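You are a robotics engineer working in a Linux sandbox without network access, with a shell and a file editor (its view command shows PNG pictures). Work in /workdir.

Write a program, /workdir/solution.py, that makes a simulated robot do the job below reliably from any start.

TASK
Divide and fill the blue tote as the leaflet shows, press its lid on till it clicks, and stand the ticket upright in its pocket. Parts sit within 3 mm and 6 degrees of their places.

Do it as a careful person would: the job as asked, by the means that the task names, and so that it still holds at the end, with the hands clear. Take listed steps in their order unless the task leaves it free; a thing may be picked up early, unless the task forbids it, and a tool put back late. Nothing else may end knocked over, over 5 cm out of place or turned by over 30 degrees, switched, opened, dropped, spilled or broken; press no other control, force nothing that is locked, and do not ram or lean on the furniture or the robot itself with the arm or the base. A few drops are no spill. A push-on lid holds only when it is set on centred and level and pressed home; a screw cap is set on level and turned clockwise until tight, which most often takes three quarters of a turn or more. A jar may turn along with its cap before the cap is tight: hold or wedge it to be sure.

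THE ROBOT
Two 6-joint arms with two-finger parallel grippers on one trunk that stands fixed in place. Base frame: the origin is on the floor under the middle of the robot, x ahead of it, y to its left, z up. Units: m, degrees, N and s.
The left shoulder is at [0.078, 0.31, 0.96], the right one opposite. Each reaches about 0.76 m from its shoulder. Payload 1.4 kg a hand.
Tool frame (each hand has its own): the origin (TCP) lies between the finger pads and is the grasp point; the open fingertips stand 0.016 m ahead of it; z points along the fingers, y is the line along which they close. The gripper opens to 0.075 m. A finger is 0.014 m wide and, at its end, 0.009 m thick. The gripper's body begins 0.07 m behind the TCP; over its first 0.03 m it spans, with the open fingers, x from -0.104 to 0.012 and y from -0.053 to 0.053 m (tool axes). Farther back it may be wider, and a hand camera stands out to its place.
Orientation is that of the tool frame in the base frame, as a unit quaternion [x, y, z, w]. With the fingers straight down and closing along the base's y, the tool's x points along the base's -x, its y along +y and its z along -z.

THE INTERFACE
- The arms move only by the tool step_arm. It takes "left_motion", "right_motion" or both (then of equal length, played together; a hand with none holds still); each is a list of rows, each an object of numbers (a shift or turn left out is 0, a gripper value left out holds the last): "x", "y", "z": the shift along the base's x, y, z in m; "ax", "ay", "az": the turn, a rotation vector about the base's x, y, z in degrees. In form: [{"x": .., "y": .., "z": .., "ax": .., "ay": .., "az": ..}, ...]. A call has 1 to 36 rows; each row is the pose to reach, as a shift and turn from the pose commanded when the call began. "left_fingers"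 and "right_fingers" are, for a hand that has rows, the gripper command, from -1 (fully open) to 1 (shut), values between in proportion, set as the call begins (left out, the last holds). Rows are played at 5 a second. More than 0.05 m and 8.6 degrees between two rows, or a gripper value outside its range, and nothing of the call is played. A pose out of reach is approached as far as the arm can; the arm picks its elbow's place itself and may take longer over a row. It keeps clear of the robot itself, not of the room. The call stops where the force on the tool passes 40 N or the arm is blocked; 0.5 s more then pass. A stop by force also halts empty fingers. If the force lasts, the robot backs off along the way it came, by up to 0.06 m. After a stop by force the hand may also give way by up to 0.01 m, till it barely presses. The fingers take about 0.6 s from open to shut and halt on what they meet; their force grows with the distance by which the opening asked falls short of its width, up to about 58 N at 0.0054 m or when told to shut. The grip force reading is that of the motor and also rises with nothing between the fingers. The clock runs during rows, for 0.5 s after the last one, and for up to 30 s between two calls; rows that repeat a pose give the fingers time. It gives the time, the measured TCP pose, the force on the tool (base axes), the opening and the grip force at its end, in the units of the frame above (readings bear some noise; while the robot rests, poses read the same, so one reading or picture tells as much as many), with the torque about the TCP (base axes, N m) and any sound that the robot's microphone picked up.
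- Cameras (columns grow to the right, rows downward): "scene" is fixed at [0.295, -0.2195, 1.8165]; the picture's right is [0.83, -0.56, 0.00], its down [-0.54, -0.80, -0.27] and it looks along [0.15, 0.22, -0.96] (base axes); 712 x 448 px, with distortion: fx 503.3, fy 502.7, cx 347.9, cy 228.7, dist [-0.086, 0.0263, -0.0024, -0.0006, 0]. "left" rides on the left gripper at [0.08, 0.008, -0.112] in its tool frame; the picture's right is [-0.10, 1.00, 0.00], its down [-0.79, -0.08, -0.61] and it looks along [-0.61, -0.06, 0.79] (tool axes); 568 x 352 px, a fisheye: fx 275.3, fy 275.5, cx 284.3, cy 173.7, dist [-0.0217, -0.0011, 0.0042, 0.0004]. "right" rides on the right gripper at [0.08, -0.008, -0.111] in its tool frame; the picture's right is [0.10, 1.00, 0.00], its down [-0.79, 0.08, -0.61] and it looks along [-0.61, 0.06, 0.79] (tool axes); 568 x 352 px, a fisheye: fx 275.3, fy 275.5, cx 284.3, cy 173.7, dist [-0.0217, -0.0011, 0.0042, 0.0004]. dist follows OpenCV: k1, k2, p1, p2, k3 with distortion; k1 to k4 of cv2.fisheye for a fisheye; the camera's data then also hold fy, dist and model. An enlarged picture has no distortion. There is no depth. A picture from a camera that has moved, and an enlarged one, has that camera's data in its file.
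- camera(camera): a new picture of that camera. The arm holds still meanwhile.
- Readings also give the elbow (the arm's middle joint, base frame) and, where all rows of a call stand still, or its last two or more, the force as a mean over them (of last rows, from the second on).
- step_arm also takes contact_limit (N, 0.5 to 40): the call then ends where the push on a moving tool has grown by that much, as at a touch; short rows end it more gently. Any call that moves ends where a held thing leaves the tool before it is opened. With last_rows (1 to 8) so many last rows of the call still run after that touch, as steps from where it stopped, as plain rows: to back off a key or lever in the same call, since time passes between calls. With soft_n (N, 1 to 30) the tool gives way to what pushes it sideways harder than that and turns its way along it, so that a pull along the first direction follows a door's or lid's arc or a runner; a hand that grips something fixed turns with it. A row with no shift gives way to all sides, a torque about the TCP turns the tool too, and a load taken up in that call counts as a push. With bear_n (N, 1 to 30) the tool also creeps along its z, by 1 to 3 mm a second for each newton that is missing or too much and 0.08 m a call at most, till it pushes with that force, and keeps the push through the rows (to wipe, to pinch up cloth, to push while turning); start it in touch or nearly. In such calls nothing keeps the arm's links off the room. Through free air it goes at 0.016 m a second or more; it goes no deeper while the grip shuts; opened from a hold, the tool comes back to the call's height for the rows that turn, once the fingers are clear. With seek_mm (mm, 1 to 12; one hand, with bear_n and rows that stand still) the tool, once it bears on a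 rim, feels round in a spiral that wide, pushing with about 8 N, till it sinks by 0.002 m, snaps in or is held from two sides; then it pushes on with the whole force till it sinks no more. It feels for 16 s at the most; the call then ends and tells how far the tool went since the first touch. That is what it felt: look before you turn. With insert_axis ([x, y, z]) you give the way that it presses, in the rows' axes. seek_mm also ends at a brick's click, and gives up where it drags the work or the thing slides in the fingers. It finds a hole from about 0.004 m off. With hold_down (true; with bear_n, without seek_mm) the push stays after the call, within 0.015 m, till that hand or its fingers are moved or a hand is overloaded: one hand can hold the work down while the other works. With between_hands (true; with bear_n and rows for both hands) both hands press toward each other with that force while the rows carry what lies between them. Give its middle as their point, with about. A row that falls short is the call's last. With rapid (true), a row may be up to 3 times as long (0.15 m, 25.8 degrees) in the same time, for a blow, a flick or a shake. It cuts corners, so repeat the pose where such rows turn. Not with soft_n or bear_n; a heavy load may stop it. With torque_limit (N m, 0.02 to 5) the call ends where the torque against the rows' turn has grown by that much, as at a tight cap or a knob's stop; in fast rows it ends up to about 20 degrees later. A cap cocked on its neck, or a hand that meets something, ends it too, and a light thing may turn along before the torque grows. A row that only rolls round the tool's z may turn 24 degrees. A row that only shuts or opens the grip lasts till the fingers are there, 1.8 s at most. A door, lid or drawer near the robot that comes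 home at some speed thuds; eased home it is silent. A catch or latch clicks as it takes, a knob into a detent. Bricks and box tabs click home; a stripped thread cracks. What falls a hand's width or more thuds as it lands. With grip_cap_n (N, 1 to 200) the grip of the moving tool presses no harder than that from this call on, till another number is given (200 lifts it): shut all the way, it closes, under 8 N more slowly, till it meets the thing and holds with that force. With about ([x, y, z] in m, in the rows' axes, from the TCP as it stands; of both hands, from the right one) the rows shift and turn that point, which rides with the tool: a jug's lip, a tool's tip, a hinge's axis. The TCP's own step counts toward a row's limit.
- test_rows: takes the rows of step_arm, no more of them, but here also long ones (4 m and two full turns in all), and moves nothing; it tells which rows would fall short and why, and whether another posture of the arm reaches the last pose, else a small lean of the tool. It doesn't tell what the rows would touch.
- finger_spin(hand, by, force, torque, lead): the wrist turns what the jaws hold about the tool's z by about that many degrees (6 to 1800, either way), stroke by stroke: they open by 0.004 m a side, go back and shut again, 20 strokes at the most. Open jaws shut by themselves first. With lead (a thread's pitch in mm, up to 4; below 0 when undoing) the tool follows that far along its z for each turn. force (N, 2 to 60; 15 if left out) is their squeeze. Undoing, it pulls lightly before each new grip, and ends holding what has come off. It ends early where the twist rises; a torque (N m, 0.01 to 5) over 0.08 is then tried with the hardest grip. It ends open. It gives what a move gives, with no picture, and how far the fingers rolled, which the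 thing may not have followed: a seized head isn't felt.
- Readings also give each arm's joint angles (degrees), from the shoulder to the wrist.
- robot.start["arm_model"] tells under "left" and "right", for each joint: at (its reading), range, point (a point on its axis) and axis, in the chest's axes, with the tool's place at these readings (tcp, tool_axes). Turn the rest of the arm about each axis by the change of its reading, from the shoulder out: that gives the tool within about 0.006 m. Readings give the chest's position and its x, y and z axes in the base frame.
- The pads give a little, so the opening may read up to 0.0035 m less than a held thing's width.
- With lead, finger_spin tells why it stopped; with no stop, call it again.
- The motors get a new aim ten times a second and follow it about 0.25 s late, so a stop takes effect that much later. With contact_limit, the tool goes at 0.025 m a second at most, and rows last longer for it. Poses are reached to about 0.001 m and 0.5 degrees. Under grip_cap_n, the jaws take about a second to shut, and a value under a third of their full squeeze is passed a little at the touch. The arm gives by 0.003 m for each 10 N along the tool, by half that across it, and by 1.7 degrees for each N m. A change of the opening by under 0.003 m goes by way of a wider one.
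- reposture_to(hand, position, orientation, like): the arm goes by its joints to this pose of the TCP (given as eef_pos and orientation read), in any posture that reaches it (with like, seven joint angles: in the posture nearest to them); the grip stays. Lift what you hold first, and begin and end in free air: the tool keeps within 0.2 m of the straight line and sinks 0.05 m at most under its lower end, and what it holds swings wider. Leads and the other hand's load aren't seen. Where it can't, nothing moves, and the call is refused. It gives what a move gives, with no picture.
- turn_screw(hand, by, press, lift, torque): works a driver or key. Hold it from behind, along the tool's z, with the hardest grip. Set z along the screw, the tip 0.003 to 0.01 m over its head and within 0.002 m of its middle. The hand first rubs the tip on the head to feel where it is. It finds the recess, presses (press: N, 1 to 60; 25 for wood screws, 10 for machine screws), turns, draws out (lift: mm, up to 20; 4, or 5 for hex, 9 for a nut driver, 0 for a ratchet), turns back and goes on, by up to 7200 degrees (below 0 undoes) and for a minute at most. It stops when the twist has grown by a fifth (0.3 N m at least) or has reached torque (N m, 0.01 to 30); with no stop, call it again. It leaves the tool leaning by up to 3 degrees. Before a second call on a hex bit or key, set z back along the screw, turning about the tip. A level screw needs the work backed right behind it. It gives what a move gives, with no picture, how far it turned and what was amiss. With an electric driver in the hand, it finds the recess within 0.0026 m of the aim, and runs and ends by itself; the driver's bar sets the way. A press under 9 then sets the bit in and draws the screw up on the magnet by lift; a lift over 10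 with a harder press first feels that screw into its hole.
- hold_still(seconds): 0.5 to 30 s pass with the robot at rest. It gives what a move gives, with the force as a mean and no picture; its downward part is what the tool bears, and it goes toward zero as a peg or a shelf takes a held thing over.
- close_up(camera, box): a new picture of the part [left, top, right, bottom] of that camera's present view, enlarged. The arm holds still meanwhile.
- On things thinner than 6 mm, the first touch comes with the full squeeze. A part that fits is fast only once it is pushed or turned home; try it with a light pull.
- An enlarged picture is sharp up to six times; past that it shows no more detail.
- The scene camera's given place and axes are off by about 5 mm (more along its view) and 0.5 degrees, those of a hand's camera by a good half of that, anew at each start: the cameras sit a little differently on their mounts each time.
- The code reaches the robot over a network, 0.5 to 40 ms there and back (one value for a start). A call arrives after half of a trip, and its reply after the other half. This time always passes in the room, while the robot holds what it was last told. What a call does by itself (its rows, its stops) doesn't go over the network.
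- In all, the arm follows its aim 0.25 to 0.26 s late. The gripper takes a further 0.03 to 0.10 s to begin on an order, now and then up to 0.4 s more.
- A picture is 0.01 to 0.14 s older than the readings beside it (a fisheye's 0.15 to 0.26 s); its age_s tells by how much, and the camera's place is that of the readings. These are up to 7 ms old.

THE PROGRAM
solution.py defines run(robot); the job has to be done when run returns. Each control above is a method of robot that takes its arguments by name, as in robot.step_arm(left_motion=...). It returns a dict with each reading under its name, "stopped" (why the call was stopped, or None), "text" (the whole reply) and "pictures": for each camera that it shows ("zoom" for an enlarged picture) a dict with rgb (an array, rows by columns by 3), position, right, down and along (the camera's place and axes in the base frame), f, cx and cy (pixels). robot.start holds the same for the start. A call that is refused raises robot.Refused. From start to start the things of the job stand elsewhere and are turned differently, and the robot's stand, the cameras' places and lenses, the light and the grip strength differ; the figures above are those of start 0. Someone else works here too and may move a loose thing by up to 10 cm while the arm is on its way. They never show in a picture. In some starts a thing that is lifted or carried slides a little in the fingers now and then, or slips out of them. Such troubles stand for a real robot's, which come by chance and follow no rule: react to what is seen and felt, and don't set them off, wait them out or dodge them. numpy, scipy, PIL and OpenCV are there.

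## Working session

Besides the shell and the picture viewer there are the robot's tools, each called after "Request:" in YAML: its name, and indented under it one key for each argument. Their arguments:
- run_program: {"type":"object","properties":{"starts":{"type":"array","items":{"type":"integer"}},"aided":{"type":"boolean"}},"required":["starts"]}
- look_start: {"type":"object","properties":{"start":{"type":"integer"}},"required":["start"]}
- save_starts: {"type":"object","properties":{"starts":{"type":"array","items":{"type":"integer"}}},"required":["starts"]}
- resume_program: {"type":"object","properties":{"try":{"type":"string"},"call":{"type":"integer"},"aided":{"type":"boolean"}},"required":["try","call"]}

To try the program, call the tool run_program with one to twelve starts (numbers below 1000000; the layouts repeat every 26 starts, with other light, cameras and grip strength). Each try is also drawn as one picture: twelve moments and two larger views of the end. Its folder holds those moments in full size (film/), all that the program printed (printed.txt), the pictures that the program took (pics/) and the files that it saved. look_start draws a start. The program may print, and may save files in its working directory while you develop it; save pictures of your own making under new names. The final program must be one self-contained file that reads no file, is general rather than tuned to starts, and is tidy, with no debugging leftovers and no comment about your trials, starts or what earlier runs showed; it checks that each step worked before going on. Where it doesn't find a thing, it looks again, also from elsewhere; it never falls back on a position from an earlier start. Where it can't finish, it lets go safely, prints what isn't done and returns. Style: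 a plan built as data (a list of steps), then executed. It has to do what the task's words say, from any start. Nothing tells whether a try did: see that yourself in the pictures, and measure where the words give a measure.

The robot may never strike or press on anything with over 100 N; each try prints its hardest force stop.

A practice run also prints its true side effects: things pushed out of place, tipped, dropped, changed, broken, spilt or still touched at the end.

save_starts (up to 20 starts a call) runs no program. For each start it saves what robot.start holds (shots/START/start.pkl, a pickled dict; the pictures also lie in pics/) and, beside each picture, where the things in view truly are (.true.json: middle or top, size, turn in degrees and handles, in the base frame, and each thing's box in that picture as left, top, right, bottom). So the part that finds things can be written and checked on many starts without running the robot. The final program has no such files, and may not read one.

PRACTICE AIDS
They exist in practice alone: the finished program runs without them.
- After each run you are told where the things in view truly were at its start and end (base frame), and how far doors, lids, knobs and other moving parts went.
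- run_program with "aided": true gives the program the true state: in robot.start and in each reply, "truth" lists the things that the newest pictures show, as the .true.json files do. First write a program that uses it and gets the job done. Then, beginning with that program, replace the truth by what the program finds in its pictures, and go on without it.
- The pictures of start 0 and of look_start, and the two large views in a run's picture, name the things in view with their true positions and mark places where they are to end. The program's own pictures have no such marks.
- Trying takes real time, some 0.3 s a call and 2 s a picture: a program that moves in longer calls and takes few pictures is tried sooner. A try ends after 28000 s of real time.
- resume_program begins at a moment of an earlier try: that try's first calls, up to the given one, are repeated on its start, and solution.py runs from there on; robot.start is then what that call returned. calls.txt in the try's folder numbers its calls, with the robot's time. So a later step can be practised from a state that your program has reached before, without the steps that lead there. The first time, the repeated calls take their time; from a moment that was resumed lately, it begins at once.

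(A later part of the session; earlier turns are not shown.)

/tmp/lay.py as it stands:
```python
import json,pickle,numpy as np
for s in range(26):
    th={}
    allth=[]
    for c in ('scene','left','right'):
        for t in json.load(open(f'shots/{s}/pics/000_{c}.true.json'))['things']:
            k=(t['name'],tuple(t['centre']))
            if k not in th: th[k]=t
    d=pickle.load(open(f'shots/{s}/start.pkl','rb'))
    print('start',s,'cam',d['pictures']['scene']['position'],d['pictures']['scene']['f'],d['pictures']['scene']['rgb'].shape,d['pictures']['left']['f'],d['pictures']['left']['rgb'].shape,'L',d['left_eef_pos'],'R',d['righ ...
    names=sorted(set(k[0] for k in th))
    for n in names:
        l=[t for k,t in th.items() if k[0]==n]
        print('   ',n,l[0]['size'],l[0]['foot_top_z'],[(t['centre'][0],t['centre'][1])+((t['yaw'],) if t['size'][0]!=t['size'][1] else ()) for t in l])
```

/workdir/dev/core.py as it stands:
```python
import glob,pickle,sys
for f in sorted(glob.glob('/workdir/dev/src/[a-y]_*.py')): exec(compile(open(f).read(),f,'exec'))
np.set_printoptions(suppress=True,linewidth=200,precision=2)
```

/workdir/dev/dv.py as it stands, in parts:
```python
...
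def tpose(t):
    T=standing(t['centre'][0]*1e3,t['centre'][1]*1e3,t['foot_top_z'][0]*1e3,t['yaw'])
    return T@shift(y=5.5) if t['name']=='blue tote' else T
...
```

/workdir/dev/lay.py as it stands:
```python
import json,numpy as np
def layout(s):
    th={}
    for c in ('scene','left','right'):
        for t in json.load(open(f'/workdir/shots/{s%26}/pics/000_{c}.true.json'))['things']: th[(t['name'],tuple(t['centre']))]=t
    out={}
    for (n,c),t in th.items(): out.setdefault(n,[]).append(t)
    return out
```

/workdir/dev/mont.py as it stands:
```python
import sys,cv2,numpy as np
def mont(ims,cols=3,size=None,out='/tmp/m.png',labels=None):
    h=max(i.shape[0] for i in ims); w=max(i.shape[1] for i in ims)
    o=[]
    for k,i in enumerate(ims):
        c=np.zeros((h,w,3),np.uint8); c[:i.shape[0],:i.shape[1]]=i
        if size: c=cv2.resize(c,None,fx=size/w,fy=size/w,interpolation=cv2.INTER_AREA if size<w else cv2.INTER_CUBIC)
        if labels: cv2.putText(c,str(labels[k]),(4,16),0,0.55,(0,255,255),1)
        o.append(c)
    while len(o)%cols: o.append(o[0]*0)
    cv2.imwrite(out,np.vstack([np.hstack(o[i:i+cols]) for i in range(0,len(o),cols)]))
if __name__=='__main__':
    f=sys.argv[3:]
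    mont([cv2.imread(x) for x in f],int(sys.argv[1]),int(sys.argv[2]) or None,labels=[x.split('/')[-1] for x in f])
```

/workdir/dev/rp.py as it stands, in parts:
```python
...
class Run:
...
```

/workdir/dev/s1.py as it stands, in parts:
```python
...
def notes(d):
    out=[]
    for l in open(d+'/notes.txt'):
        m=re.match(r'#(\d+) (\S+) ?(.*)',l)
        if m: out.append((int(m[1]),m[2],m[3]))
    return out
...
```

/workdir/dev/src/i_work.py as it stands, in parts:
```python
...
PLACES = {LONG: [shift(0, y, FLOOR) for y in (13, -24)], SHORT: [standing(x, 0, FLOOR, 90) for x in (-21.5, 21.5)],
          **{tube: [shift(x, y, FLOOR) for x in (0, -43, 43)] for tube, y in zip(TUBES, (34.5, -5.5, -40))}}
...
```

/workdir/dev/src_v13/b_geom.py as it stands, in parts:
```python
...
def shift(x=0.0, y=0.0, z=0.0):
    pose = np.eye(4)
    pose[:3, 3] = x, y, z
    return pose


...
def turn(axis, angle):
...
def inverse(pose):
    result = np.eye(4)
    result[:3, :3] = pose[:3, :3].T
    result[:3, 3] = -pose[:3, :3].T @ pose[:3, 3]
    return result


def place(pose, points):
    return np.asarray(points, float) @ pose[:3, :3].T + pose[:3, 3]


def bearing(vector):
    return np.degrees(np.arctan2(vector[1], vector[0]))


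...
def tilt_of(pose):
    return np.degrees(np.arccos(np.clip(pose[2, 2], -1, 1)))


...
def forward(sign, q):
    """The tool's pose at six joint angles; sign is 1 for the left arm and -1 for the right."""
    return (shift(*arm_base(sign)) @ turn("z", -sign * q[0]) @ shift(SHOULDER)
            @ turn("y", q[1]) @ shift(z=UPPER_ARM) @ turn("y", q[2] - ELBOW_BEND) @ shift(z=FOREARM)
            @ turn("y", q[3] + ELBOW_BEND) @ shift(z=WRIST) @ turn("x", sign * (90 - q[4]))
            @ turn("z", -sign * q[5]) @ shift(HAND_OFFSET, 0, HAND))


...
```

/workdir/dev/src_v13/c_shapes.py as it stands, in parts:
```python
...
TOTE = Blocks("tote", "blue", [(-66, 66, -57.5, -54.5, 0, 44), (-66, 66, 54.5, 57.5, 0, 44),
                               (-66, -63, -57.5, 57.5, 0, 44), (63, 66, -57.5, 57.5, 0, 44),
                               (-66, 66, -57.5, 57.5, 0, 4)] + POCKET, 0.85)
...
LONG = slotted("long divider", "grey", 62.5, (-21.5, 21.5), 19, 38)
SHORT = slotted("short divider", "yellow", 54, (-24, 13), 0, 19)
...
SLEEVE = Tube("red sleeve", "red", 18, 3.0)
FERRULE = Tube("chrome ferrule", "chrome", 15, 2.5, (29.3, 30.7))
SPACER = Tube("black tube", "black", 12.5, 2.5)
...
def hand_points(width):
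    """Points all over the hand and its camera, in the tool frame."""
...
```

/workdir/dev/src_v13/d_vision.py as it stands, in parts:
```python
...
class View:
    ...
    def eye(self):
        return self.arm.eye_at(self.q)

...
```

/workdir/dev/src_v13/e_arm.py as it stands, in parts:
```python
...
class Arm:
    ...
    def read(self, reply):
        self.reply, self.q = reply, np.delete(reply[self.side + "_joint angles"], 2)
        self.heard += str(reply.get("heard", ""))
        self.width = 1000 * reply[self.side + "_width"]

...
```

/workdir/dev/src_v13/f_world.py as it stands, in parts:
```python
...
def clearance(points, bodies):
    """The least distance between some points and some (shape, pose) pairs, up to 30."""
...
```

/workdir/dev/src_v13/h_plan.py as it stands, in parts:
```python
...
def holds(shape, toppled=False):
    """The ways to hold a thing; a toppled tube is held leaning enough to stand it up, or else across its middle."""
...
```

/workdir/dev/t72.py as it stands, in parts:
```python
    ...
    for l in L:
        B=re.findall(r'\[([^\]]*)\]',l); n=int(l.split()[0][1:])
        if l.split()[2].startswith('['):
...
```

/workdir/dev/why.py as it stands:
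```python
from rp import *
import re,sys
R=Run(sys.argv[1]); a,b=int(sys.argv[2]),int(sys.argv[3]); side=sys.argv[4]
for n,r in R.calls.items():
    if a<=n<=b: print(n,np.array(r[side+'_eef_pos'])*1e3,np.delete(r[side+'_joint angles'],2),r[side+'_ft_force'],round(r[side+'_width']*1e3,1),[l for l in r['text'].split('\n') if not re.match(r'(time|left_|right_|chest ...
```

Request:
run_program:
  starts: [235,236,237,238,239,240]

```text
start 235: the program ran to its end; ended at 887 s after 424 calls; force stops 0; side effects: none; picture: runs/048_start235/film.png
truly, at the start (base frame, m): blue tote middle [0.347, 0.189, 0.765], turned -6.0 degrees; long divider middle [0.355, 0.385, 0.765], turned -123.0 degrees; short divider middle [0.419, 0.343, 0.765], turned -123.0 degrees; long divider middle [0.387, 0.364, 0.765], turned -123.0 degrees; short divider middle [0.45, 0.323, 0.765], turned -123.0 degrees; blacked spacer tube middle [0.405, -0.161, 0.77], turned -32.0 degrees; blacked spacer tube middle [0.525, -0.192, 0.77], turned -96.0 degrees; blacked spacer tube middle [0.581, -0.136, 0.77], turned -21.0 degrees; grooved chrome ferrule middle [0.496, -0.128, 0.77], turned 3.0 degrees; grooved chrome ferrule middle [0.552, 0.046, 0.77], turned -94.0 degrees; grooved chrome ferrule middle [0.591, -0.057, 0.77], turned -174.0 degrees; anodised grip sleeve middle [0.512, -0.034, 0.77], turned -156.0 degrees; anodised grip sleeve middle [0.434, -0.234, 0.77], turned -174.0 degrees; anodised grip sleeve middle [0.509, 0.126, 0.77], turned 89.0 degrees; batch ticket middle [0.323, 0.405, 0.768], turned -123.0 degrees; tote lid middle [0.355, -0.038, 0.767], turned 96.0 degrees
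truly, at the end (base frame, m): blue tote middle [0.35, 0.19, 0.765], turned -20.0 degrees; long divider middle [0.344, 0.173, 0.766], turned 160.0 degrees; short divider middle [0.332, 0.202, 0.766], turned 70.0 degrees; long divider middle [0.356, 0.207, 0.766], turned 160.0 degrees; short divider middle [0.372, 0.188, 0.766], turned 70.0 degrees; blacked spacer tube middle [0.299, 0.173, 0.777], turned 24.0 degrees; blacked spacer tube middle [0.338, 0.157, 0.777], turned -41.0 degrees; blacked spacer tube middle [0.378, 0.142, 0.777], turned 19.0 degrees; grooved chrome ferrule middle [0.35, 0.191, 0.777], turned 40.0 degrees; grooved chrome ferrule middle [0.391, 0.175, 0.777], turned -144.0 degrees; anodised grip sleeve middle [0.406, 0.212, 0.777], turned -153.0 degrees; anodised grip sleeve middle [0.364, 0.227, 0.777], turned 145.0 degrees; batch ticket middle [0.331, 0.135, 0.769], turned 160.0 degrees; tote lid middle [0.352, 0.195, 0.809], turned 160.0 degrees; divider stand middle [0.384, 0.366, 0.749], turned -123.0 degrees; nail box middle [0.352, -0.595, 0.751], turned -82.0 degrees
Trouble while trying to stand a red sleeve in its cell: the red sleeve wasn't where it had been
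The tote is filled and shut, and the ticket stands in its pocket.

start 236: the program ran to its end; ended at 930 s after 436 calls; force stops 0; side effects: none; picture: runs/048_start236/film.png
truly, at the start (base frame, m): blue tote middle [0.372, 0.063, 0.765], turned -3.0 degrees; long divider middle [0.355, 0.266, 0.765], turned -95.0 degrees; short divider middle [0.431, 0.258, 0.765], turned -95.0 degrees; long divider middle [0.393, 0.262, 0.765], turned -95.0 degrees; short divider middle [0.469, 0.255, 0.765], turned -95.0 degrees; blacked spacer tube middle [0.399, -0.188, 0.77], turned 169.0 degrees; blacked spacer tube middle [0.388, -0.099, 0.77], turned 46.0 degrees; blacked spacer tube middle [0.333, -0.132, 0.77], turned 115.0 degrees; grooved chrome ferrule middle [0.405, -0.358, 0.77], turned 140.0 degrees; grooved chrome ferrule middle [0.342, -0.367, 0.77], turned 125.0 degrees; grooved chrome ferrule middle [0.299, -0.285, 0.77], turned 142.0 degrees; anodised grip sleeve middle [0.457, -0.172, 0.77], turned 98.0 degrees; anodised grip sleeve middle [0.32, -0.211, 0.77], turned 78.0 degrees; anodised grip sleeve middle [0.61, -0.228, 0.77], turned 177.0 degrees; batch ticket middle [0.318, 0.269, 0.768], turned -95.0 degrees; tote lid middle [0.543, 0.039, 0.767], turned -178.0 degrees
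truly, at the end (base frame, m): blue tote middle [0.375, 0.062, 0.765], turned -34.0 degrees; long divider middle [0.364, 0.047, 0.766], turned 146.0 degrees; short divider middle [0.36, 0.079, 0.766], turned 56.0 degrees; long divider middle [0.385, 0.078, 0.766], turned 146.0 degrees; short divider middle [0.395, 0.055, 0.766], turned 56.0 degrees; blacked spacer tube middle [0.319, 0.058, 0.777], turned -151.0 degrees; blacked spacer tube middle [0.355, 0.033, 0.777], turned 70.0 degrees; blacked spacer tube middle [0.391, 0.01, 0.777], turned 124.0 degrees; grooved chrome ferrule middle [0.375, 0.064, 0.777], turned -143.0 degrees; grooved chrome ferrule middle [0.339, 0.088, 0.777], turned -167.0 degrees; grooved chrome ferrule middle [0.411, 0.04, 0.777], turned -78.0 degrees; anodised grip sleeve middle [0.397, 0.095, 0.777], turned 130.0 degrees; anodised grip sleeve middle [0.432, 0.071, 0.777], turned 101.0 degrees; anodised grip sleeve middle [0.363, 0.119, 0.777], turned -98.0 degrees; batch ticket middle [0.342, 0.013, 0.769], turned 146.0 degrees; tote lid middle [0.377, 0.067, 0.808], turned 146.0 degrees
Trouble while trying to stand a red sleeve in its cell: the red sleeve wasn't where it had been
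The tote is filled and shut, and the ticket stands in its pocket.

start 237: the program ran to its end; ended at 971 s after 458 calls; force stops 0; side effects: none; picture: runs/048_start237/film.png
truly, at the start (base frame, m): blue tote middle [0.38, 0.044, 0.765], turned -92.0 degrees; long divider middle [0.393, 0.262, 0.765], turned -73.0 degrees; short divider middle [0.466, 0.284, 0.765], turned -73.0 degrees; long divider middle [0.429, 0.273, 0.765], turned -73.0 degrees; short divider middle [0.502, 0.295, 0.765], turned -73.0 degrees; blacked spacer tube middle [0.268, 0.073, 0.77], turned -153.0 degrees; blacked spacer tube middle [0.315, -0.099, 0.77], turned 11.0 degrees; blacked spacer tube middle [0.366, -0.234, 0.77], turned 95.0 degrees; grooved chrome ferrule middle [0.333, -0.337, 0.77], turned 104.0 degrees; grooved chrome ferrule middle [0.316, -0.196, 0.77], turned -109.0 degrees; grooved chrome ferrule middle [0.521, 0.148, 0.77], turned -131.0 degrees; anodised grip sleeve middle [0.558, -0.295, 0.77], turned 42.0 degrees; anodised grip sleeve middle [0.558, -0.088, 0.77], turned 24.0 degrees; anodised grip sleeve middle [0.429, -0.189, 0.77], turned 79.0 degrees; batch ticket middle [0.356, 0.251, 0.768], turned -73.0 degrees; tote lid middle [0.551, 0.032, 0.767], turned -88.0 degrees
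truly, at the end (base frame, m): blue tote middle [0.374, 0.048, 0.765], turned -37.0 degrees; long divider middle [0.385, 0.062, 0.766], turned -37.0 degrees; short divider middle [0.36, 0.065, 0.766], turned 53.0 degrees; long divider middle [0.363, 0.033, 0.766], turned -37.0 degrees; short divider middle [0.395, 0.039, 0.766], turned 53.0 degrees; blacked spacer tube middle [0.387, -0.006, 0.777], turned 155.0 degrees; blacked spacer tube middle [0.354, 0.02, 0.777], turned 32.0 degrees; blacked spacer tube middle [0.319, 0.046, 0.777], turned 130.0 degrees; grooved chrome ferrule middle [0.41, 0.023, 0.777], turned -57.0 degrees; grooved chrome ferrule middle [0.373, 0.049, 0.777], turned 145.0 degrees; anodised grip sleeve middle [0.399, 0.08, 0.777], turned 93.0 degrees; anodised grip sleeve middle [0.43, 0.054, 0.777], turned 0.0 degrees; anodised grip sleeve middle [0.364, 0.105, 0.777], turned 161.0 degrees; batch ticket middle [0.339, 0.0, 0.769], turned 143.0 degrees; tote lid middle [0.377, 0.052, 0.808], turned -37.0 degrees; divider stand middle [0.425, 0.272, 0.749], turned -73.0 degrees
Trouble while trying to slot in a long divider: the hand doesn't come to rest over the tote
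The tote is filled and shut, and the ticket stands in its pocket.

start 238: the program ran to its end; ended at 1017 s after 491 calls; force stops 0; side effects: none; picture: runs/048_start238/film.png
truly, at the start (base frame, m): blue tote middle [0.43, 0.152, 0.765], turned 127.0 degrees; long divider middle [0.402, 0.4, 0.765], turned -100.0 degrees; short divider middle [0.477, 0.387, 0.765], turned -100.0 degrees; long divider middle [0.439, 0.393, 0.765], turned -100.0 degrees; short divider middle [0.514, 0.38, 0.765], turned -100.0 degrees; blacked spacer tube middle [0.321, -0.066, 0.77], turned 20.0 degrees; blacked spacer tube middle [0.573, -0.001, 0.77], turned -165.0 degrees; blacked spacer tube middle [0.39, -0.079, 0.77], turned 104.0 degrees; grooved chrome ferrule middle [0.467, -0.273, 0.77], turned 58.0 degrees; grooved chrome ferrule middle [0.595, -0.066, 0.77], turned -162.0 degrees; grooved chrome ferrule middle [0.582, 0.242, 0.77], turned -90.0 degrees; anodised grip sleeve middle [0.593, -0.182, 0.77], turned -148.0 degrees; anodised grip sleeve middle [0.456, -0.054, 0.77], turned 86.0 degrees; anodised grip sleeve middle [0.525, -0.171, 0.77], turned 8.0 degrees; batch ticket middle [0.365, 0.407, 0.768], turned -100.0 degrees; tote lid middle [0.61, 0.116, 0.767], turned -79.0 degrees
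truly, at the end (base frame, m): blue tote middle [0.427, 0.151, 0.765], turned 156.0 degrees; long divider middle [0.435, 0.168, 0.766], turned 156.0 degrees; short divider middle [0.444, 0.138, 0.766], turned -114.0 degrees; long divider middle [0.42, 0.135, 0.766], turned 156.0 degrees; short divider middle [0.405, 0.156, 0.766], turned -114.0 degrees; blacked spacer tube middle [0.481, 0.164, 0.777], turned 116.0 degrees; blacked spacer tube middle [0.403, 0.202, 0.777], turned -159.0 degrees; blacked spacer tube middle [0.441, 0.181, 0.777], turned -174.0 degrees; grooved chrome ferrule middle [0.39, 0.17, 0.777], turned 126.0 degrees; grooved chrome ferrule middle [0.467, 0.135, 0.777], turned -125.0 degrees; grooved chrome ferrule middle [0.424, 0.154, 0.777], turned -50.0 degrees; anodised grip sleeve middle [0.372, 0.134, 0.777], turned -140.0 degrees; anodised grip sleeve middle [0.45, 0.097, 0.777], turned 109.0 degrees; anodised grip sleeve middle [0.411, 0.116, 0.777], turned 45.0 degrees; batch ticket middle [0.452, 0.204, 0.769], turned -24.0 degrees; tote lid middle [0.425, 0.147, 0.808], turned 156.0 degrees
Trouble while trying to stand a red sleeve in its cell: the red sleeve wasn't where it had been
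The tote is filled and shut, and the ticket stands in its pocket.

start 239: the program ran to its end; ended at 1026 s after 493 calls; force stops 0; side effects: none; picture: runs/048_start239/film.png
truly, at the start (base frame, m): blue tote middle [0.427, 0.14, 0.765], turned -90.0 degrees; long divider middle [0.42, 0.392, 0.765], turned -103.0 degrees; short divider middle [0.494, 0.375, 0.765], turned -103.0 degrees; long divider middle [0.457, 0.383, 0.765], turned -103.0 degrees; short divider middle [0.531, 0.366, 0.765], turned -103.0 degrees; blacked spacer tube middle [0.465, -0.029, 0.77], turned -138.0 degrees; blacked spacer tube middle [0.322, 0.177, 0.77], turned -14.0 degrees; blacked spacer tube middle [0.596, -0.111, 0.77], turned 9.0 degrees; grooved chrome ferrule middle [0.397, -0.028, 0.77], turned -66.0 degrees; grooved chrome ferrule middle [0.568, -0.005, 0.77], turned 139.0 degrees; grooved chrome ferrule middle [0.478, -0.108, 0.77], turned 40.0 degrees; anodised grip sleeve middle [0.517, -0.199, 0.77], turned -158.0 degrees; anodised grip sleeve middle [0.342, 0.264, 0.77], turned -28.0 degrees; anodised grip sleeve middle [0.41, -0.129, 0.77], turned 166.0 degrees; batch ticket middle [0.383, 0.4, 0.768], turned -103.0 degrees; tote lid middle [0.593, 0.116, 0.767], turned -102.0 degrees
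truly, at the end (base frame, m): blue tote middle [0.431, 0.139, 0.765], turned -24.0 degrees; long divider middle [0.438, 0.156, 0.766], turned 156.0 degrees; short divider middle [0.413, 0.152, 0.766], turned 66.0 degrees; long divider middle [0.423, 0.122, 0.766], turned 156.0 degrees; short divider middle [0.452, 0.135, 0.766], turned 66.0 degrees; blacked spacer tube middle [0.415, 0.106, 0.777], turned -97.0 degrees; blacked spacer tube middle [0.376, 0.124, 0.777], turned -22.0 degrees; blacked spacer tube middle [0.455, 0.09, 0.777], turned 61.0 degrees; grooved chrome ferrule middle [0.432, 0.139, 0.777], turned -102.0 degrees; grooved chrome ferrule middle [0.469, 0.121, 0.777], turned 176.0 degrees; grooved chrome ferrule middle [0.391, 0.157, 0.777], turned 77.0 degrees; anodised grip sleeve middle [0.486, 0.158, 0.777], turned -135.0 degrees; anodised grip sleeve middle [0.407, 0.193, 0.777], turned -36.0 degrees; anodised grip sleeve middle [0.445, 0.174, 0.777], turned -99.0 degrees; batch ticket middle [0.408, 0.084, 0.769], turned 156.0 degrees; tote lid middle [0.433, 0.144, 0.808], turned 156.0 degrees
Trouble while trying to stand a black tube in its cell: the black tube stands 2.4 mm off its place
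Trouble while trying to stand a black tube in its cell: the black tube stands 2.9 mm off its place
The tote is filled and shut, and the ticket stands in its pocket.

start 240: the program ran to its end; ended at 896 s after 432 calls; force stops 0; side effects: none; picture: runs/048_start240/film.png
truly, at the start (base frame, m): blue tote middle [0.388, 0.071, 0.765], turned 92.0 degrees; long divider middle [0.378, 0.329, 0.765], turned -85.0 degrees; short divider middle [0.454, 0.335, 0.765], turned -85.0 degrees; long divider middle [0.416, 0.332, 0.765], turned -85.0 degrees; short divider middle [0.491, 0.338, 0.765], turned -85.0 degrees; blacked spacer tube middle [0.373, 0.231, 0.77], turned -172.0 degrees; blacked spacer tube middle [0.499, -0.127, 0.77], turned 80.0 degrees; blacked spacer tube middle [0.485, -0.208, 0.77], turned 168.0 degrees; grooved chrome ferrule middle [0.417, -0.107, 0.77], turned 13.0 degrees; grooved chrome ferrule middle [0.37, -0.294, 0.77], turned -103.0 degrees; grooved chrome ferrule middle [0.61, 0.253, 0.77], turned -61.0 degrees; anodised grip sleeve middle [0.395, -0.238, 0.77], turned 15.0 degrees; anodised grip sleeve middle [0.624, -0.056, 0.77], turned -34.0 degrees; anodised grip sleeve middle [0.357, -0.101, 0.77], turned 100.0 degrees; batch ticket middle [0.34, 0.325, 0.768], turned -85.0 degrees; tote lid middle [0.594, 0.09, 0.767], turned -90.0 degrees
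truly, at the end (base frame, m): blue tote middle [0.386, 0.081, 0.765], turned 146.0 degrees; long divider middle [0.375, 0.065, 0.766], turned 146.0 degrees; short divider middle [0.401, 0.064, 0.766], turned -125.0 degrees; long divider middle [0.396, 0.096, 0.766], turned 146.0 degrees; short divider middle [0.365, 0.088, 0.766], turned -124.0 degrees; blacked spacer tube middle [0.369, 0.132, 0.777], turned -133.0 degrees; blacked spacer tube middle [0.441, 0.087, 0.777], turned 90.0 degrees; blacked spacer tube middle [0.404, 0.111, 0.777], turned -152.0 degrees; grooved chrome ferrule middle [0.387, 0.082, 0.777], turned 38.0 degrees; grooved chrome ferrule middle [0.423, 0.058, 0.777], turned -49.0 degrees; grooved chrome ferrule middle [0.35, 0.105, 0.777], turned -6.0 degrees; anodised grip sleeve middle [0.398, 0.025, 0.777], turned -5.0 degrees; anodised grip sleeve middle [0.363, 0.048, 0.777], turned 125.0 degrees; batch ticket middle [0.419, 0.129, 0.769], turned -34.0 degrees; tote lid middle [0.383, 0.076, 0.808], turned -34.0 degrees; divider stand middle [0.415, 0.332, 0.749], turned -85.0 degrees
The tote is filled and shut, and the ticket stands in its pocket.
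```

```bash
cd /workdir/runs; ls 048_start235 048_start235/film; cat 048_start235/printed.txt | cut -c1-200; ls ../dev/why.py ../dev/lay.py; ls 048_start235/film/*.json 2>/dev/null | head -3; tail -3 048_start235/calls.txt
```

```text
048_start235:
calls.txt
film
film.png
pics
printed.txt
solution.py

048_start235/film:
00_0s.png
01_41s.png
02_94s.png
03_153s.png
04_190s.png
05_243s.png
06_305s.png
07_383s.png
08_480s.png
09_594s.png
10_736s.png
11_887s.png
Trouble while trying to stand a red sleeve in its cell: the red sleeve wasn't where it had been
The tote is filled and shut, and the ticket stands in its pocket.
../dev/lay.py
../dev/why.py
422 884.3 s step_arm
423 884.3 s close_up
424 887.0 s step_arm
```

```bash
cd /workdir/dev; cat > chk.py <<'EOF'
import numpy as np,sys
G=dict(L=[(0,13,0),(0,-24,0)],S=[(-21.5,0,90),(21.5,0,90)],B=[(x,-40) for x in (-43,0,43)],C=[(x,-5.5) for x in (-43,0,43)],R=[(x,34.5) for x in (-43,0,43)],T=[(0,-64,0)],D=[(0,0,0)])
for line in sys.stdin:
    if not line.strip(): continue
    name,*items=line.split(); P=[(i[0],np.array(i[1:].split(','),float)) for i in items]
    x,y,yaw=P[0][1]; c,s=np.cos(np.radians(yaw)),np.sin(np.radians(yaw)); R=np.array([[c,-s],[s,c]]); o=np.array([x,y])+R@[0,5.5]
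    out=[];ang=0
    for k,v in P[1:]:
        l=R.T@(v[:2]-o); g=min(G[k],key=lambda g:np.hypot(*(l-g[:2]))); out.append((np.hypot(*(l-g[:2])),k,np.round(l-g[:2],1)))
        if len(v)>2: ang=max(ang,abs((v[2]-yaw-g[2]+90)%180-90))
    out.sort(key=lambda t:-t[0]); print(name,'parts',len(out),'worst',' '.join('%s %.1f %s'%(k,d,e) for d,k,e in out[:3]),'angle',ang)
EOF
python3 chk.py <<'EOF'
235 t350,190,-20 L344,173,160 S332,202,70 L356,207,160 S372,188,70 B299,173 B338,157 B378,142 C350,191 C391,175 R406,212 R364,227 T331,135,160 D352,195,160
236 t375,62,-34 L364,47,146 S360,79,56 L385,78,146 S395,55,56 B319,58 B355,33 B391,10 C375,64 C339,88 C411,40 R397,95 R432,71 R363,119 T342,13,146 D377,67,146
237 t374,48,-37 L385,62,-37 S360,65,53 L363,33,-37 S395,39,53 B387,-6 B354,20 B319,46 C410,23 C373,49 R399,80 R430,54 R364,105 T339,0,143 D377,52,-37
238 t427,151,156 L435,168,156 S444,138,-114 L420,135,156 S405,156,-114 B481,164 B403,202 B441,181 C390,170 C467,135 C424,154 R372,134 R450,97 R411,116 T452,204,-24 D425,147,156
239 t431,139,-24 L438,156,156 S413,152,66 L423,122,156 S452,135,66 B415,106 B376,124 B455,90 C432,139 C469,121 C391,157 R486,158 R407,193 R445,174 T408,84,156 D433,144,156
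240 t386,81,146 L375,65,146 S401,64,-125 L396,96,146 S365,88,-124 B369,132 B441,87 B404,111 C387,82 C423,58 C350,105 R398,25 R363,48 T419,129,-34 D383,76,-34
230 t477,164,-17 L482,182,-17 S458,176,73 L471,147,163 S499,163,73 B466,132 B427,146 C476,166 C436,178 R487,204 R446,214 T460,109,163 D479,169,163
231 t492,175,-15 L496,192,165 S472,185,75 L487,157,165 S514,174,75 B523,133 B480,144 B441,152 C533,161 C488,176 R543,202 R461,223 R501,212 T478,119,165 D493,180,-15
233 t435,126,160 S454,114,-110 L441,143,-20 S413,128,-110 B446,157 B487,144 B406,173 C395,142 C435,128 C476,113 R421,89 R463,74 R380,104 T456,180,-20 D434,121,160
234 t442,-3,-57 L457,7,-57 B435,-58 B388,14 B412,-21 C442,-1 C419,35 C466,-37 R500,-14 R452,54 R474,21 T393,-35,123 D447,0,-57
241 t315,47,150 L325,63,-30 S331,32,-120 L307,31,-30 S294,53,-120 B295,98 B370,58 B332,78 C353,28 C279,68 C318,48 R259,33 R294,11 R333,-8 T345,97,-30 D313,42,150
EOF
```

```text
235 parts 13 worst R 2.1 [ 2.1 -0.2] B 1.4 [0.9 1.1] B 1.1 [-0.3 -1. ] angle 0
236 parts 15 worst C 2.1 [-0.9  1.9] C 2.0 [-1.1  1.7] C 2.0 [-1.4  1.4] angle 0
237 parts 14 worst R 2.4 [-1.9 -1.5] C 1.9 [0.8 1.7] C 1.4 [-1.4  0.2] angle 0
238 parts 15 worst C 4.2 [ 4.  -1.5] C 2.7 [-1.5 -2.3] B 2.4 [-0.3 -2.3] angle 0
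239 parts 15 worst R 2.7 [-1.4 -2.3] B 2.5 [-1.2 -2.2] B 1.9 [-1.1 -1.6] angle 0
240 parts 14 worst B 1.9 [ 1.9 -0.4] B 1.8 [-0.4  1.7] R 1.8 [ 1.7 -0.3] angle 1.0
230 parts 12 worst B 2.7 [0.4 2.7] R 2.4 [-2.1  1.2] C 2.2 [-1.5  1.6] angle 0
231 parts 14 worst C 4.1 [-4.1 -0.1] B 3.9 [-3.6  1.5] B 2.9 [-2.2  2. ] angle 0
233 parts 14 worst C 2.0 [ 0.7 -1.9] C 1.8 [ 0.  -1.8] B 1.6 [0.3 1.6] angle 0
234 parts 12 worst R 3.4 [-2.2  2.7] R 2.7 [-2.7 -0.1] C 2.1 [-1.4  1.6] angle 0
241 parts 15 worst C 3.2 [-2.1 -2.4] B 2.7 [ 0.9 -2.5] C 2.6 [ 0.6 -2.5] angle 0
```

```bash
cd /workdir/dev; grep -n "PLACED" ../runs/047_start231/notes.txt | cut -c1-140; cat > t77.py <<'EOF'
from rp import *
import sys
def hist(run,verbose=True):
    R=Run(run); seen=set(); H={}
    for f in R.fits:
        n=f['n']
        if n in seen: continue
        seen.add(n); tr=f['view']['truth'] or []
        T=[x for x in tr if x['name']=='blue tote']
        if not T: continue
        T=tpose(T[0])
        for x in tr:
            k={'grooved chrome ferrule':('C',-5.5),'blacked spacer tube':('B',-40),'anodised grip sleeve':('R',34.5)}.get(x['name'])
            if not k: continue
            p=place(inverse(T),np.array(x['centre'])*1e3)
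            if abs(p[0])<60 and abs(p[1]-k[1])<8 and p[2]<35.5:
                c=int(round(p[0]/43)); H.setdefault((k[0],c),[]).append((n,p[0]-43*c,p[1]-k[1]))
    return R,H
if __name__=='__main__':
    R,H=hist(sys.argv[1])
    print(R.fits[-1]['view']['truth'][0])
    for k,v in H.items():
        out=[];last=None
        for n,x,y in v:
            if last is None or np.hypot(x-last[0],y-last[1])>0.9: out.append('#%d(%.1f,%.1f)'%(n,x,y)); last=(x,y)
        print(k,' '.join(out),'| end (%.1f,%.1f)'%v[-1][1:])
EOF
python3 t77.py 047_start231
```

```text
43:#75 PLACED long divider True [-0.  13.1  4. ] [-0.   0.1 -0.  -0.4  0.2  0.1]
58:#92 PLACED long divider True [  0.  -24.3   3.9] [ 0.  -0.3 -0.1 -0.   0.7  0.5]
78:#116 PLACED short divider True [-21.   -0.    2.5] [-0.  -0.5 -1.5  1.   0.7 -0.5]
99:#141 PLACED short divider True [22.3 -0.2  3.1] [-0.2 -0.8 -0.9  0.8  0.5 -0.6]
131:#171 PLACED red sleeve True [-0.6 32.4  3.8] [-2.1 -0.6 -0.2  0.   0.   0. ]
158:#197 PLACED red sleeve True [-43.   33.3   3.6] [ 0.  -1.2 -0.4  0.   0.1 -0. ]
181:#220 PLACED red sleeve True [40.1 34.7  3.6] [-2.8  0.9 -0.4 -0.  -0.  -0. ]
202:#241 PLACED chrome ferrule True [-0.2 -4.4  4.1] [-1.1  0.4  0.1 -0.1 -0.   0. ]
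223:#264 PLACED chrome ferrule True [-43.5  -3.9   4. ] [-1.6 -0.5 -0.   0.  -0.   0. ]
262:#297 PLACED chrome ferrule True [43.8 -8.   4. ] [-2.5 -0.8 -0.  -0.  -0.1 -0. ]
285:#321 PLACED black tube True [ -1.1 -39.2   4. ] [-1.3 -0.5  0.   0.   0.  -0. ]
318:#352 PLACED black tube True [-44.  -41.3   4.1] [-1.7  0.2  0.1  0.  -0.1 -0. ]
351:#381 PLACED black tube True [ 40.8 -39.3   4.2] [-0.5  2.3  0.2 -0.  -0.   0. ]
410:#450 PLACED ticket True [ 0.3 -0.4  1.9 -1.   0.1 -0.1] 0.0
{'name': 'blue tote', 'centre': [0.492, 0.175, 0.765], 'size': [0.132, 0.126, 0.044], 'yaw': -15.0, 'tilt': 0, 'foot_top_z': [0.743, 0.787]}
('R', 0) #171(0.1,-1.7) #264(-0.9,-1.9) | end (-0.9,-1.9)
('R', -1) #197(0.6,-1.7) | end (0.6,-1.7)
('R', 1) #220(-0.7,-0.7) | end (-0.7,-0.7)
('C', 0) #241(0.0,0.0) #264(4.1,0.1) #297(-4.1,-0.1) | end (-4.1,-0.1)
('C', -1) #264(-0.7,0.7) | end (-0.7,0.7)
('C', 1) #297(0.9,-1.7) #321(0.2,-2.9) | end (0.2,-2.9)
('B', 0) #321(-1.1,0.0) #381(-3.6,1.5) | end (-3.6,1.5)
('B', -1) #352(-0.3,-0.9) | end (-0.3,-0.9)
('B', 1) #381(-2.2,2.0) | end (-2.2,2.0)
```

```bash
cd /workdir/dev; cat > t78.py <<'EOF'
from t77 import *
import re
rows=[]
for p in sorted(glob.glob('/workdir/runs/%s*/log.pkl'%(sys.argv[1] if len(sys.argv)>1 else '04[0-7]'))):
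    run=p.split('/')[-2]
    if run.startswith('045'): continue
    R,H=hist(run)
    if len(H)<9: continue
    takes=[(int(l.split()[0][1:]),l.split()[-3][0],l.split()[-2]) for l in open(R.dir+'/notes.txt') if ' TAKE ' in l]
    out=[];worst=0
    for k,v in H.items():
        v=np.array(v); e=np.median(v[-3:,1:],0); worst=max(worst,np.hypot(*e)); rows.append((k[0],k[1],*e,*v[0,1:]))
        if np.hypot(*e)>2.95:
            o=[];last=None
            for n,x,y in v:
                if last is None or np.hypot(x-last[0],y-last[1])>1.3:
                    t=[t for t in takes if t[0]<n][-1]; o.append('#%d%s%s(%.1f,%.1f)'%(n,t[1],t[2],x,y)); last=(x,y)
            out.append('%s%d %s end(%.1f,%.1f)'%(k[0],k[1],' '.join(o),*e))
    print(run.replace('start',''),'%.1f'%worst,' | '.join(out))
for c in 'RCB':
    A=np.array([r[2:] for r in rows if r[0]==c]); print(c,len(A),'mean',A.mean(0),'sd',A.std(0))
EOF
python3 t78.py | cut -c1-230
```

```text
040_20 2.3 
040_21 2.4 
040_22 2.8 
040_24 1.5 
040_25 4.2 C0 #310r28(0.7,-1.9) #331r28(3.9,-1.7) end(3.9,-1.7)
040_9 2.7 
041_200 2.7 
041_201 2.7 
041_202 2.7 
041_203 2.4 
041_205 4.5 C0 #241l22(0.7,1.2) #263l22(2.9,0.8) #286l34(-4.4,0.9) end(-4.4,0.9)
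041_9 2.8 
042_207 3.0 C0 #251r28(0.7,-1.9) #307r22(-3.8,-1.3) end(-2.8,-1.0)
042_208 2.3 
042_209 1.8 
042_210 5.0 C0 #268r22(0.2,1.4) #295r22(3.6,0.1) #322r22(-4.8,1.6) end(-4.8,1.6)
042_211 4.2 C0 #280l22(-0.8,-0.6) #302r22(1.6,1.2) #327r22(-4.2,0.7) end(-4.2,0.7)
042_212 3.2 R-1 #191l22(2.4,2.1) end(2.4,2.1)
043_204 2.8 
043_206 4.1 C0 #244l22(0.3,-1.0) #306r52(-4.1,-0.1) end(-4.1,-0.1)
043_213 2.0 
043_214 2.3 
043_215 2.2 
043_216 2.2 
043_217 3.3 B0 #331r28(-1.2,-1.2) #386r34(-3.0,1.4) end(-3.0,1.4)
043_219 2.1 
043_220 4.2 C0 #244r22(0.8,0.6) #270r22(4.4,0.7) #293r22(-4.2,0.7) end(-4.2,0.7)
044_215 2.3 
044_218 2.4 
044_221 2.6 
044_222 4.5 C0 #221r22(1.4,-1.4) #248r22(4.9,-2.1) end(4.2,-1.4)
044_223 5.0 C0 #223r22(-1.4,0.4) #297r22(-5.0,0.7) end(-5.0,0.7)
044_224 3.2 C0 #380r22(3.9,-2.3) #417r22(1.1,-1.7) #473r22(0.8,-3.1) end(0.8,-3.1)
044_225 2.5 
044_226 3.0 R0 #157r28(-1.8,2.4) end(-1.8,2.4)
046_206 5.4 C0 #251l22(1.0,0.3) #300r40(-6.3,0.4) end(-5.3,0.6)
046_215 2.1 
046_229 5.8 C0 #230l22(2.2,0.4) #258r28(-1.2,1.6) #309r28(-5.4,2.1) end(-5.4,2.1)
047_230 2.7 
047_231 4.1 C0 #241l22(0.0,0.0) #264l22(4.1,0.1) #297l34(-4.1,-0.1) end(-4.1,-0.1) | B0 #321l22(-1.1,0.0) #381r40(-3.6,1.5) end(-3.6,1.5)
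047_232 3.1 R0 #169l22(1.3,-1.1) #205l40(-3.1,-0.3) end(-3.1,-0.3)
047_233 2.0 
047_234 3.4 R1 #236r22(-1.9,1.3) #480l0(-2.2,2.7) end(-2.2,2.7)
047_241 3.2 C0 #246r22(0.6,-3.1) #307l40(-0.7,-2.7) #436l0(-2.1,-2.4) end(-2.1,-2.4)
R 132 mean [-0.05 -0.35  0.1  -0.62] sd [1.14 1.18 1.01 1.19]
C 132 mean [-0.41 -0.36  0.03 -0.43] sd [1.58 1.21 1.05 1.17]
B 132 mean [-0.21 -0.02 -0.18 -0.21] sd [1.05 1.04 1.   1.07]
```

```bash
cd /workdir/dev; cat > t79.py <<'EOF'
from t77 import *
import re
K={'red':'R','chrome':'C','black':'B'}; SHP={'R':SLEEVE,'C':FERRULE,'B':SPACER}; Y={'R':34.5,'C':-5.5,'B':-40}
rows=[]
for p in sorted(glob.glob('/workdir/runs/%s*/log.pkl'%(sys.argv[1] if len(sys.argv)>1 else '04[0-7]'))):
    run=p.split('/')[-2]
    if run.startswith('045'): continue
    R,H=hist(run); L=open(R.dir+'/notes.txt').read().split('\n'); low=None
    for l in L:
        w=l.split()
        if len(w)<3: continue
        n=int(w[0][1:])
        if w[1]=='TAKE': side,tilt,n0=w[-3],int(w[-2]),n
        if w[1]=='lower': low=n
        if w[1]=='PLACED' and w[2] in K:
            k=K[w[2]]; pos=np.array(re.findall(r'\[([^\]]*)\]',l)[0].split(),float); c=int(round(pos[0]/43))
            f=[f for f in R.fits if f['n']<low and f['name']=='tote' and f['last']][-1]
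            sg=1 if side=='left' else -1
            hand=lambda m: inverse(f['pose'])@forward(sg,q6(R.calls[m],side)+f['offset'])
            h0,h1=hand(low),hand(low+1); wd=R.calls[low+1][side+'_width']*1e3
            for (kk,cc),v in H.items():
                v=np.array(v); a=v[v[:,0]<low]; b=v[v[:,0]>=n]
                if len(a) and len(b) and (kk,cc)!=(k,c) and b[0,0]==n:
                    P=shift(43*cc+a[-1,1],Y[kk]+a[-1,2],4); d=b[0,1:]-a[-1,1:]
                    cl=[clearance(place(h,hand_points(x)),[(SHP[kk],P)]) for h,x in ((h0,2*SHP[k].radius),(h1,wd))]
                    rows.append((run,n,side[0],tilt,k,c,kk,cc,bearing(h0[:,0]),*cl,*d,*(h1-h0)[:3,3],wd-2*SHP[k].radius,h0))
pickle.dump(rows,open('/tmp/t79.pkl','wb'))
for r in rows:
    if np.hypot(*r[11:13])>2.1: print(r[0].replace('start',''),r[1],r[2],r[3],'%s%d pushes %s%d'%r[4:8],'head %.0f clear %.1f %.1f moved %.1f %.1f  hand %.1f %.1f %.1f gap %.1f'%r[8:17])
A=np.array([(r[10],np.hypot(*r[11:13])) for r in rows if r[6]!='R'])
for a,b in ((-9,-2),(-2,0),(0,1),(1,2),(2,3),(3,4),(4,6),(6,9),(9,31)):
    m=(A[:,0]>=a)&(A[:,0]<b); print(a,b,m.sum(),(A[m,1]>2.1).sum())
EOF
python3 t79.py | cut -c1-150
```

```text
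040_25 331 r 28 C-1 pushes C0 head 90 clear 4.8 -1.3 moved 3.2 0.1  hand 2.2 -2.3 0.0 gap 7.7
040_9 428 r 34 C-1 pushes C0 head -90 clear 3.6 -3.0 moved 6.3 0.1  hand 2.5 0.4 -0.2 gap 8.0
040_9 454 l 22 C1 pushes C0 head -119 clear 1.6 -0.8 moved -3.5 0.9  hand 0.1 -0.0 -2.2 gap 8.8
040_9 480 l 22 C1 pushes C0 head -120 clear 1.5 -1.0 moved -2.2 0.3  hand 0.0 0.0 0.0 gap 7.8
040_9 532 r 22 B-1 pushes B0 head -105 clear 7.9 0.6 moved 2.2 -0.3  hand 3.4 0.4 -0.5 gap 8.0
041_202 263 r 22 C-1 pushes C0 head 90 clear 4.0 -3.6 moved 5.8 0.2  hand 3.6 -1.4 0.6 gap 7.8
041_202 286 r 22 C1 pushes C0 head 90 clear -1.1 -5.5 moved -5.8 -0.2  hand -0.6 -0.5 0.1 gap 7.7
041_203 348 r 28 C-1 pushes C0 head -90 clear 2.8 -2.0 moved 2.2 -0.1  hand 0.8 1.0 -0.1 gap 7.8
041_203 375 l 22 C1 pushes C0 head 120 clear 1.3 -1.5 moved -2.2 0.1  hand -0.0 0.0 -2.3 gap 8.6
041_204 261 l 28 C0 pushes R0 head 120 clear 0.5 -0.7 moved -1.8 2.6  hand -0.6 0.4 -2.2 gap 8.4
041_204 314 r 34 C-1 pushes C0 head -89 clear 1.1 -2.8 moved 2.8 -2.3  hand 1.2 0.2 0.0 gap 7.8
041_204 341 r 46 C1 pushes C0 head -90 clear 1.5 -1.7 moved -4.7 1.7  hand 0.7 0.3 0.7 gap 7.7
041_205 263 l 22 C-1 pushes C0 head -90 clear 4.7 -2.1 moved 2.2 -0.4  hand 2.3 0.1 0.6 gap 8.4
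041_205 286 l 34 C1 pushes C0 head -90 clear 1.3 -6.5 moved -7.3 0.1  hand -3.6 0.8 0.2 gap 8.2
042_207 307 r 22 C1 pushes C0 head 90 clear 3.3 -2.6 moved -4.4 0.6  hand -1.8 -0.3 0.5 gap 7.8
042_208 300 r 22 C-1 pushes C0 head -90 clear 5.2 -1.2 moved 2.2 -0.2  hand 2.3 0.4 0.0 gap 7.9
042_208 325 r 22 C1 pushes C0 head -90 clear 0.6 -4.3 moved -3.6 -0.1  hand -0.9 0.1 -1.4 gap 7.9
042_210 295 r 22 C-1 pushes C0 head -90 clear 4.0 -2.7 moved 3.4 -1.3  hand 2.7 0.2 0.4 gap 7.8
042_210 322 r 22 C1 pushes C0 head -90 clear 0.2 -6.5 moved -8.4 1.5  hand -2.6 0.1 0.3 gap 8.1
042_211 255 r 22 R1 pushes R0 head -135 clear 0.2 0.4 moved -2.2 -0.4  hand 0.1 0.4 0.1 gap 8.2
042_211 302 r 22 C-1 pushes C0 head -90 clear 2.3 -1.8 moved 2.4 1.8  hand -0.2 2.4 -1.0 gap 8.5
042_211 327 r 22 C1 pushes C0 head -90 clear 2.9 -1.9 moved -5.8 -0.5  hand -0.4 3.5 0.0 gap 8.4
043_204 377 r 34 C-1 pushes C0 head -90 clear 3.7 -3.1 moved 4.1 0.2  hand 2.5 0.9 1.4 gap 8.4
043_204 401 r 46 C1 pushes C0 head -90 clear 0.3 -4.0 moved -4.4 0.7  hand -0.3 0.1 0.1 gap 7.7
043_206 306 r 52 C1 pushes C0 head -91 clear 5.4 0.2 moved -4.4 0.9  hand -1.4 3.7 2.4 gap 7.7
043_213 281 r 34 C1 pushes C0 head -90 clear 2.3 -2.5 moved -2.2 0.1  hand -0.6 1.7 0.3 gap 8.2
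043_217 386 r 34 B1 pushes B0 head -120 clear 5.5 5.1 moved -1.8 2.6  hand 2.1 2.8 1.9 gap 8.0
043_219 218 r 34 R1 pushes R0 head -150 clear 3.7 4.7 moved 0.3 2.2  hand 1.3 -1.0 1.1 gap 8.1
043_220 270 r 22 C-1 pushes C0 head 90 clear 4.6 -1.4 moved 3.6 0.1  hand 1.8 -1.2 0.6 gap 8.6
043_220 293 r 22 C1 pushes C0 head 90 clear 0.3 -6.6 moved -8.6 0.1  hand -2.9 0.3 -0.0 gap 7.7
044_222 248 r 22 C-1 pushes C0 head 90 clear 5.6 -1.4 moved 3.5 -0.7  hand 2.8 0.8 -0.9 gap 8.1
044_223 297 r 22 C1 pushes C0 head -90 clear 5.3 0.5 moved -3.6 0.3  hand -0.5 -0.5 0.6 gap 8.3
046_206 300 r 40 C1 pushes C0 head -90 clear 3.8 -3.3 moved -7.3 0.1  hand -2.8 0.7 1.4 gap 8.3
046_229 309 r 28 C1 pushes C0 head -90 clear 5.2 -0.6 moved -4.2 0.5  hand -1.5 2.6 0.5 gap 8.5
047_230 200 r 46 R-1 pushes R0 head -135 clear 1.0 -2.9 moved 2.6 1.8  hand 2.2 2.8 2.5 gap 8.1
047_230 324 r 46 C1 pushes C0 head -90 clear 2.2 -2.8 moved -4.4 0.7  hand -1.1 1.0 1.4 gap 7.5
047_231 264 l 22 C-1 pushes C0 head 90 clear 5.3 -2.8 moved 4.1 0.1  hand 3.7 -0.7 1.9 gap 8.4
047_231 297 l 34 C1 pushes C0 head -89 clear 1.5 -6.1 moved -8.2 -0.1  hand -3.4 0.5 1.0 gap 8.2
047_231 381 r 40 B1 pushes B0 head -120 clear 4.5 4.1 moved -2.4 1.4  hand 3.0 2.5 1.4 gap 8.4
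-9 -2 25 18
-2 0 39 12
0 1 25 3
1 2 38 0
2 3 37 0
3 4 39 0
4 6 57 2
6 9 50 0
9 31 367 0
```

```bash
cd /workdir/dev; cat > t80.py <<'EOF'
from dv import *
def tab(shape,goal,obs):
    print(shape.name,goal[:2,3]); hs=range(-180,180,15); print('      '+' '.join('%5d'%h for h in hs))
    for h in holds(shape):
        t=round(180-tilt_of(h.pose))
        if t not in (22,34,46): continue
        row=[]
        for a in hs:
            P=place(shift(z=h.fall)@goal@turn('z',a)@h.pose,hand_points(h.width+3))
            firm=clearance(P,[o for o in obs if o[0] not in (FERRULE,SPACER)]); loose=clearance(P,[o for o in obs if o[0] in (FERRULE,SPACER)])
            row.append('  -- ' if min(firm,loose)<0.8 else '%2.0f/%-2.0f'%(min(firm,9),min(loose,9)))
        print('%2d f%d '%(t,h.fall),' '.join(row))
base=[(TOTE,np.eye(4))]+[(s,g) for s in (LONG,SHORT,SLEEVE) for g in PLACES[s]]
tab(FERRULE,PLACES[FERRULE][2],base+[(FERRULE,g) for g in PLACES[FERRULE][:2]])
tab(FERRULE,PLACES[FERRULE][0],base+[(FERRULE,g) for g in PLACES[FERRULE][1:]])
tab(SPACER,PLACES[SPACER][2],base+[(FERRULE,g) for g in PLACES[FERRULE]]+[(SPACER,g) for g in PLACES[SPACER][:2]])
EOF
python3 t80.py
```

```text
chrome ferrule [43.  -5.5]
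       -180  -165  -150  -135  -120  -105   -90   -75   -60   -45   -30   -15     0    15    30    45    60    75    90   105   120   135   150   165
22 f0    --    --    --   2/4    --   5/1   5/3   5/1   5/2   2/7    --    --    --    --    --    --   4/2   5/1   5/3   5/1    --    --    --    -- 
22 f6    --    --    --   2/2    --   3/1   3/3   3/1   3/2   2/6    --    --    --    --    --    --   2/2   3/1   3/3   3/1    --    --    --    -- 
34 f0    --    --    --    --   4/1   4/1   4/3   4/1   4/1    --    --    --    --    --    --    --   4/1   4/1   4/3   4/1   4/1    --    --    -- 
34 f6    --    --    --    --   2/1   2/1   2/3   2/1    --    --    --    --    --    --    --    --    --   2/1   2/3   2/1   2/1    --    --    -- 
46 f0    --    --    --    --   2/2   4/1   4/3   4/1    --    --    --    --    --    --    --   1/2    --   4/1   4/3   4/1   4/2   1/7    --    -- 
46 f6    --    --    --    --    --   2/1   2/3   2/1    --    --    --    --    --    --    --    --    --   2/1   2/3   2/1   2/2   1/7    --    -- 
chrome ferrule [ 0.  -5.5]
       -180  -165  -150  -135  -120  -105   -90   -75   -60   -45   -30   -15     0    15    30    45    60    75    90   105   120   135   150   165
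22 f0    --    --    --   2/4    --   7/1   7/3   7/1    --   2/4    --    --    --    --    --    --    --   7/1   7/3   7/1    --    --    --    -- 
22 f6    --    --    --   2/2    --   5/1   5/3   5/1    --   2/2    --    --    --    --    --    --    --   5/1   5/3   5/1    --    --    --    -- 
34 f0    --    --    --    --   4/1   6/1   6/3   6/1   4/1    --    --    --    --    --    --    --   6/1   6/1   6/3   6/1   6/1    --    --    -- 
34 f6    --    --    --    --    --   4/1   4/3   4/1    --    --    --    --    --    --    --    --    --   4/1   4/3   4/1    --    --    --    -- 
46 f0    --    --    --    --    --   4/1   6/3   4/1    --    --    --    --    --    --    --   1/2    --   6/1   6/3   6/1    --   1/2    --    -- 
46 f6    --    --    --    --    --   2/1   4/3   2/1    --    --    --    --    --    --    --    --    --   4/1   4/3   4/1    --    --    --    -- 
black tube [ 43. -40.]
       -180  -165  -150  -135  -120  -105   -90   -75   -60   -45   -30   -15     0    15    30    45    60    75    90   105   120   135   150   165
22 f0    --    --    --    --   5/5   5/6   5/8   5/6   5/6    --    --    --    --    --    --    --   5/3   5/5   5/8   5/5   5/3    --    --    -- 
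22 f6    --    --    --    --   3/3   3/6   3/8   3/6   3/5    --    --    --    --    --    --    --   3/1   3/4   3/8   3/4   3/1    --    --    -- 
34 f0    --    --    --    --   4/3   4/6   4/8   4/6   4/3    --    --    --    --    --    --    --   4/4   4/6   4/8   4/6   4/4    --    --    -- 
34 f6    --    --    --    --   2/2   2/5   2/8   2/5   2/2    --    --    --    --    --    --    --   2/4   2/6   2/8   2/6   2/4    --    --    -- 
46 f0    --    --    --    --    --   4/2   4/6   4/2    --    --    --    --    --    --    --    --   4/3   4/6   4/8   4/6   4/6    --    --    -- 
46 f6    --    --    --    --    --   2/1   2/5   2/1    --    --    --    --    --    --    --    --   2/2   2/6   2/8   2/6   2/6    --    --    -- 
```

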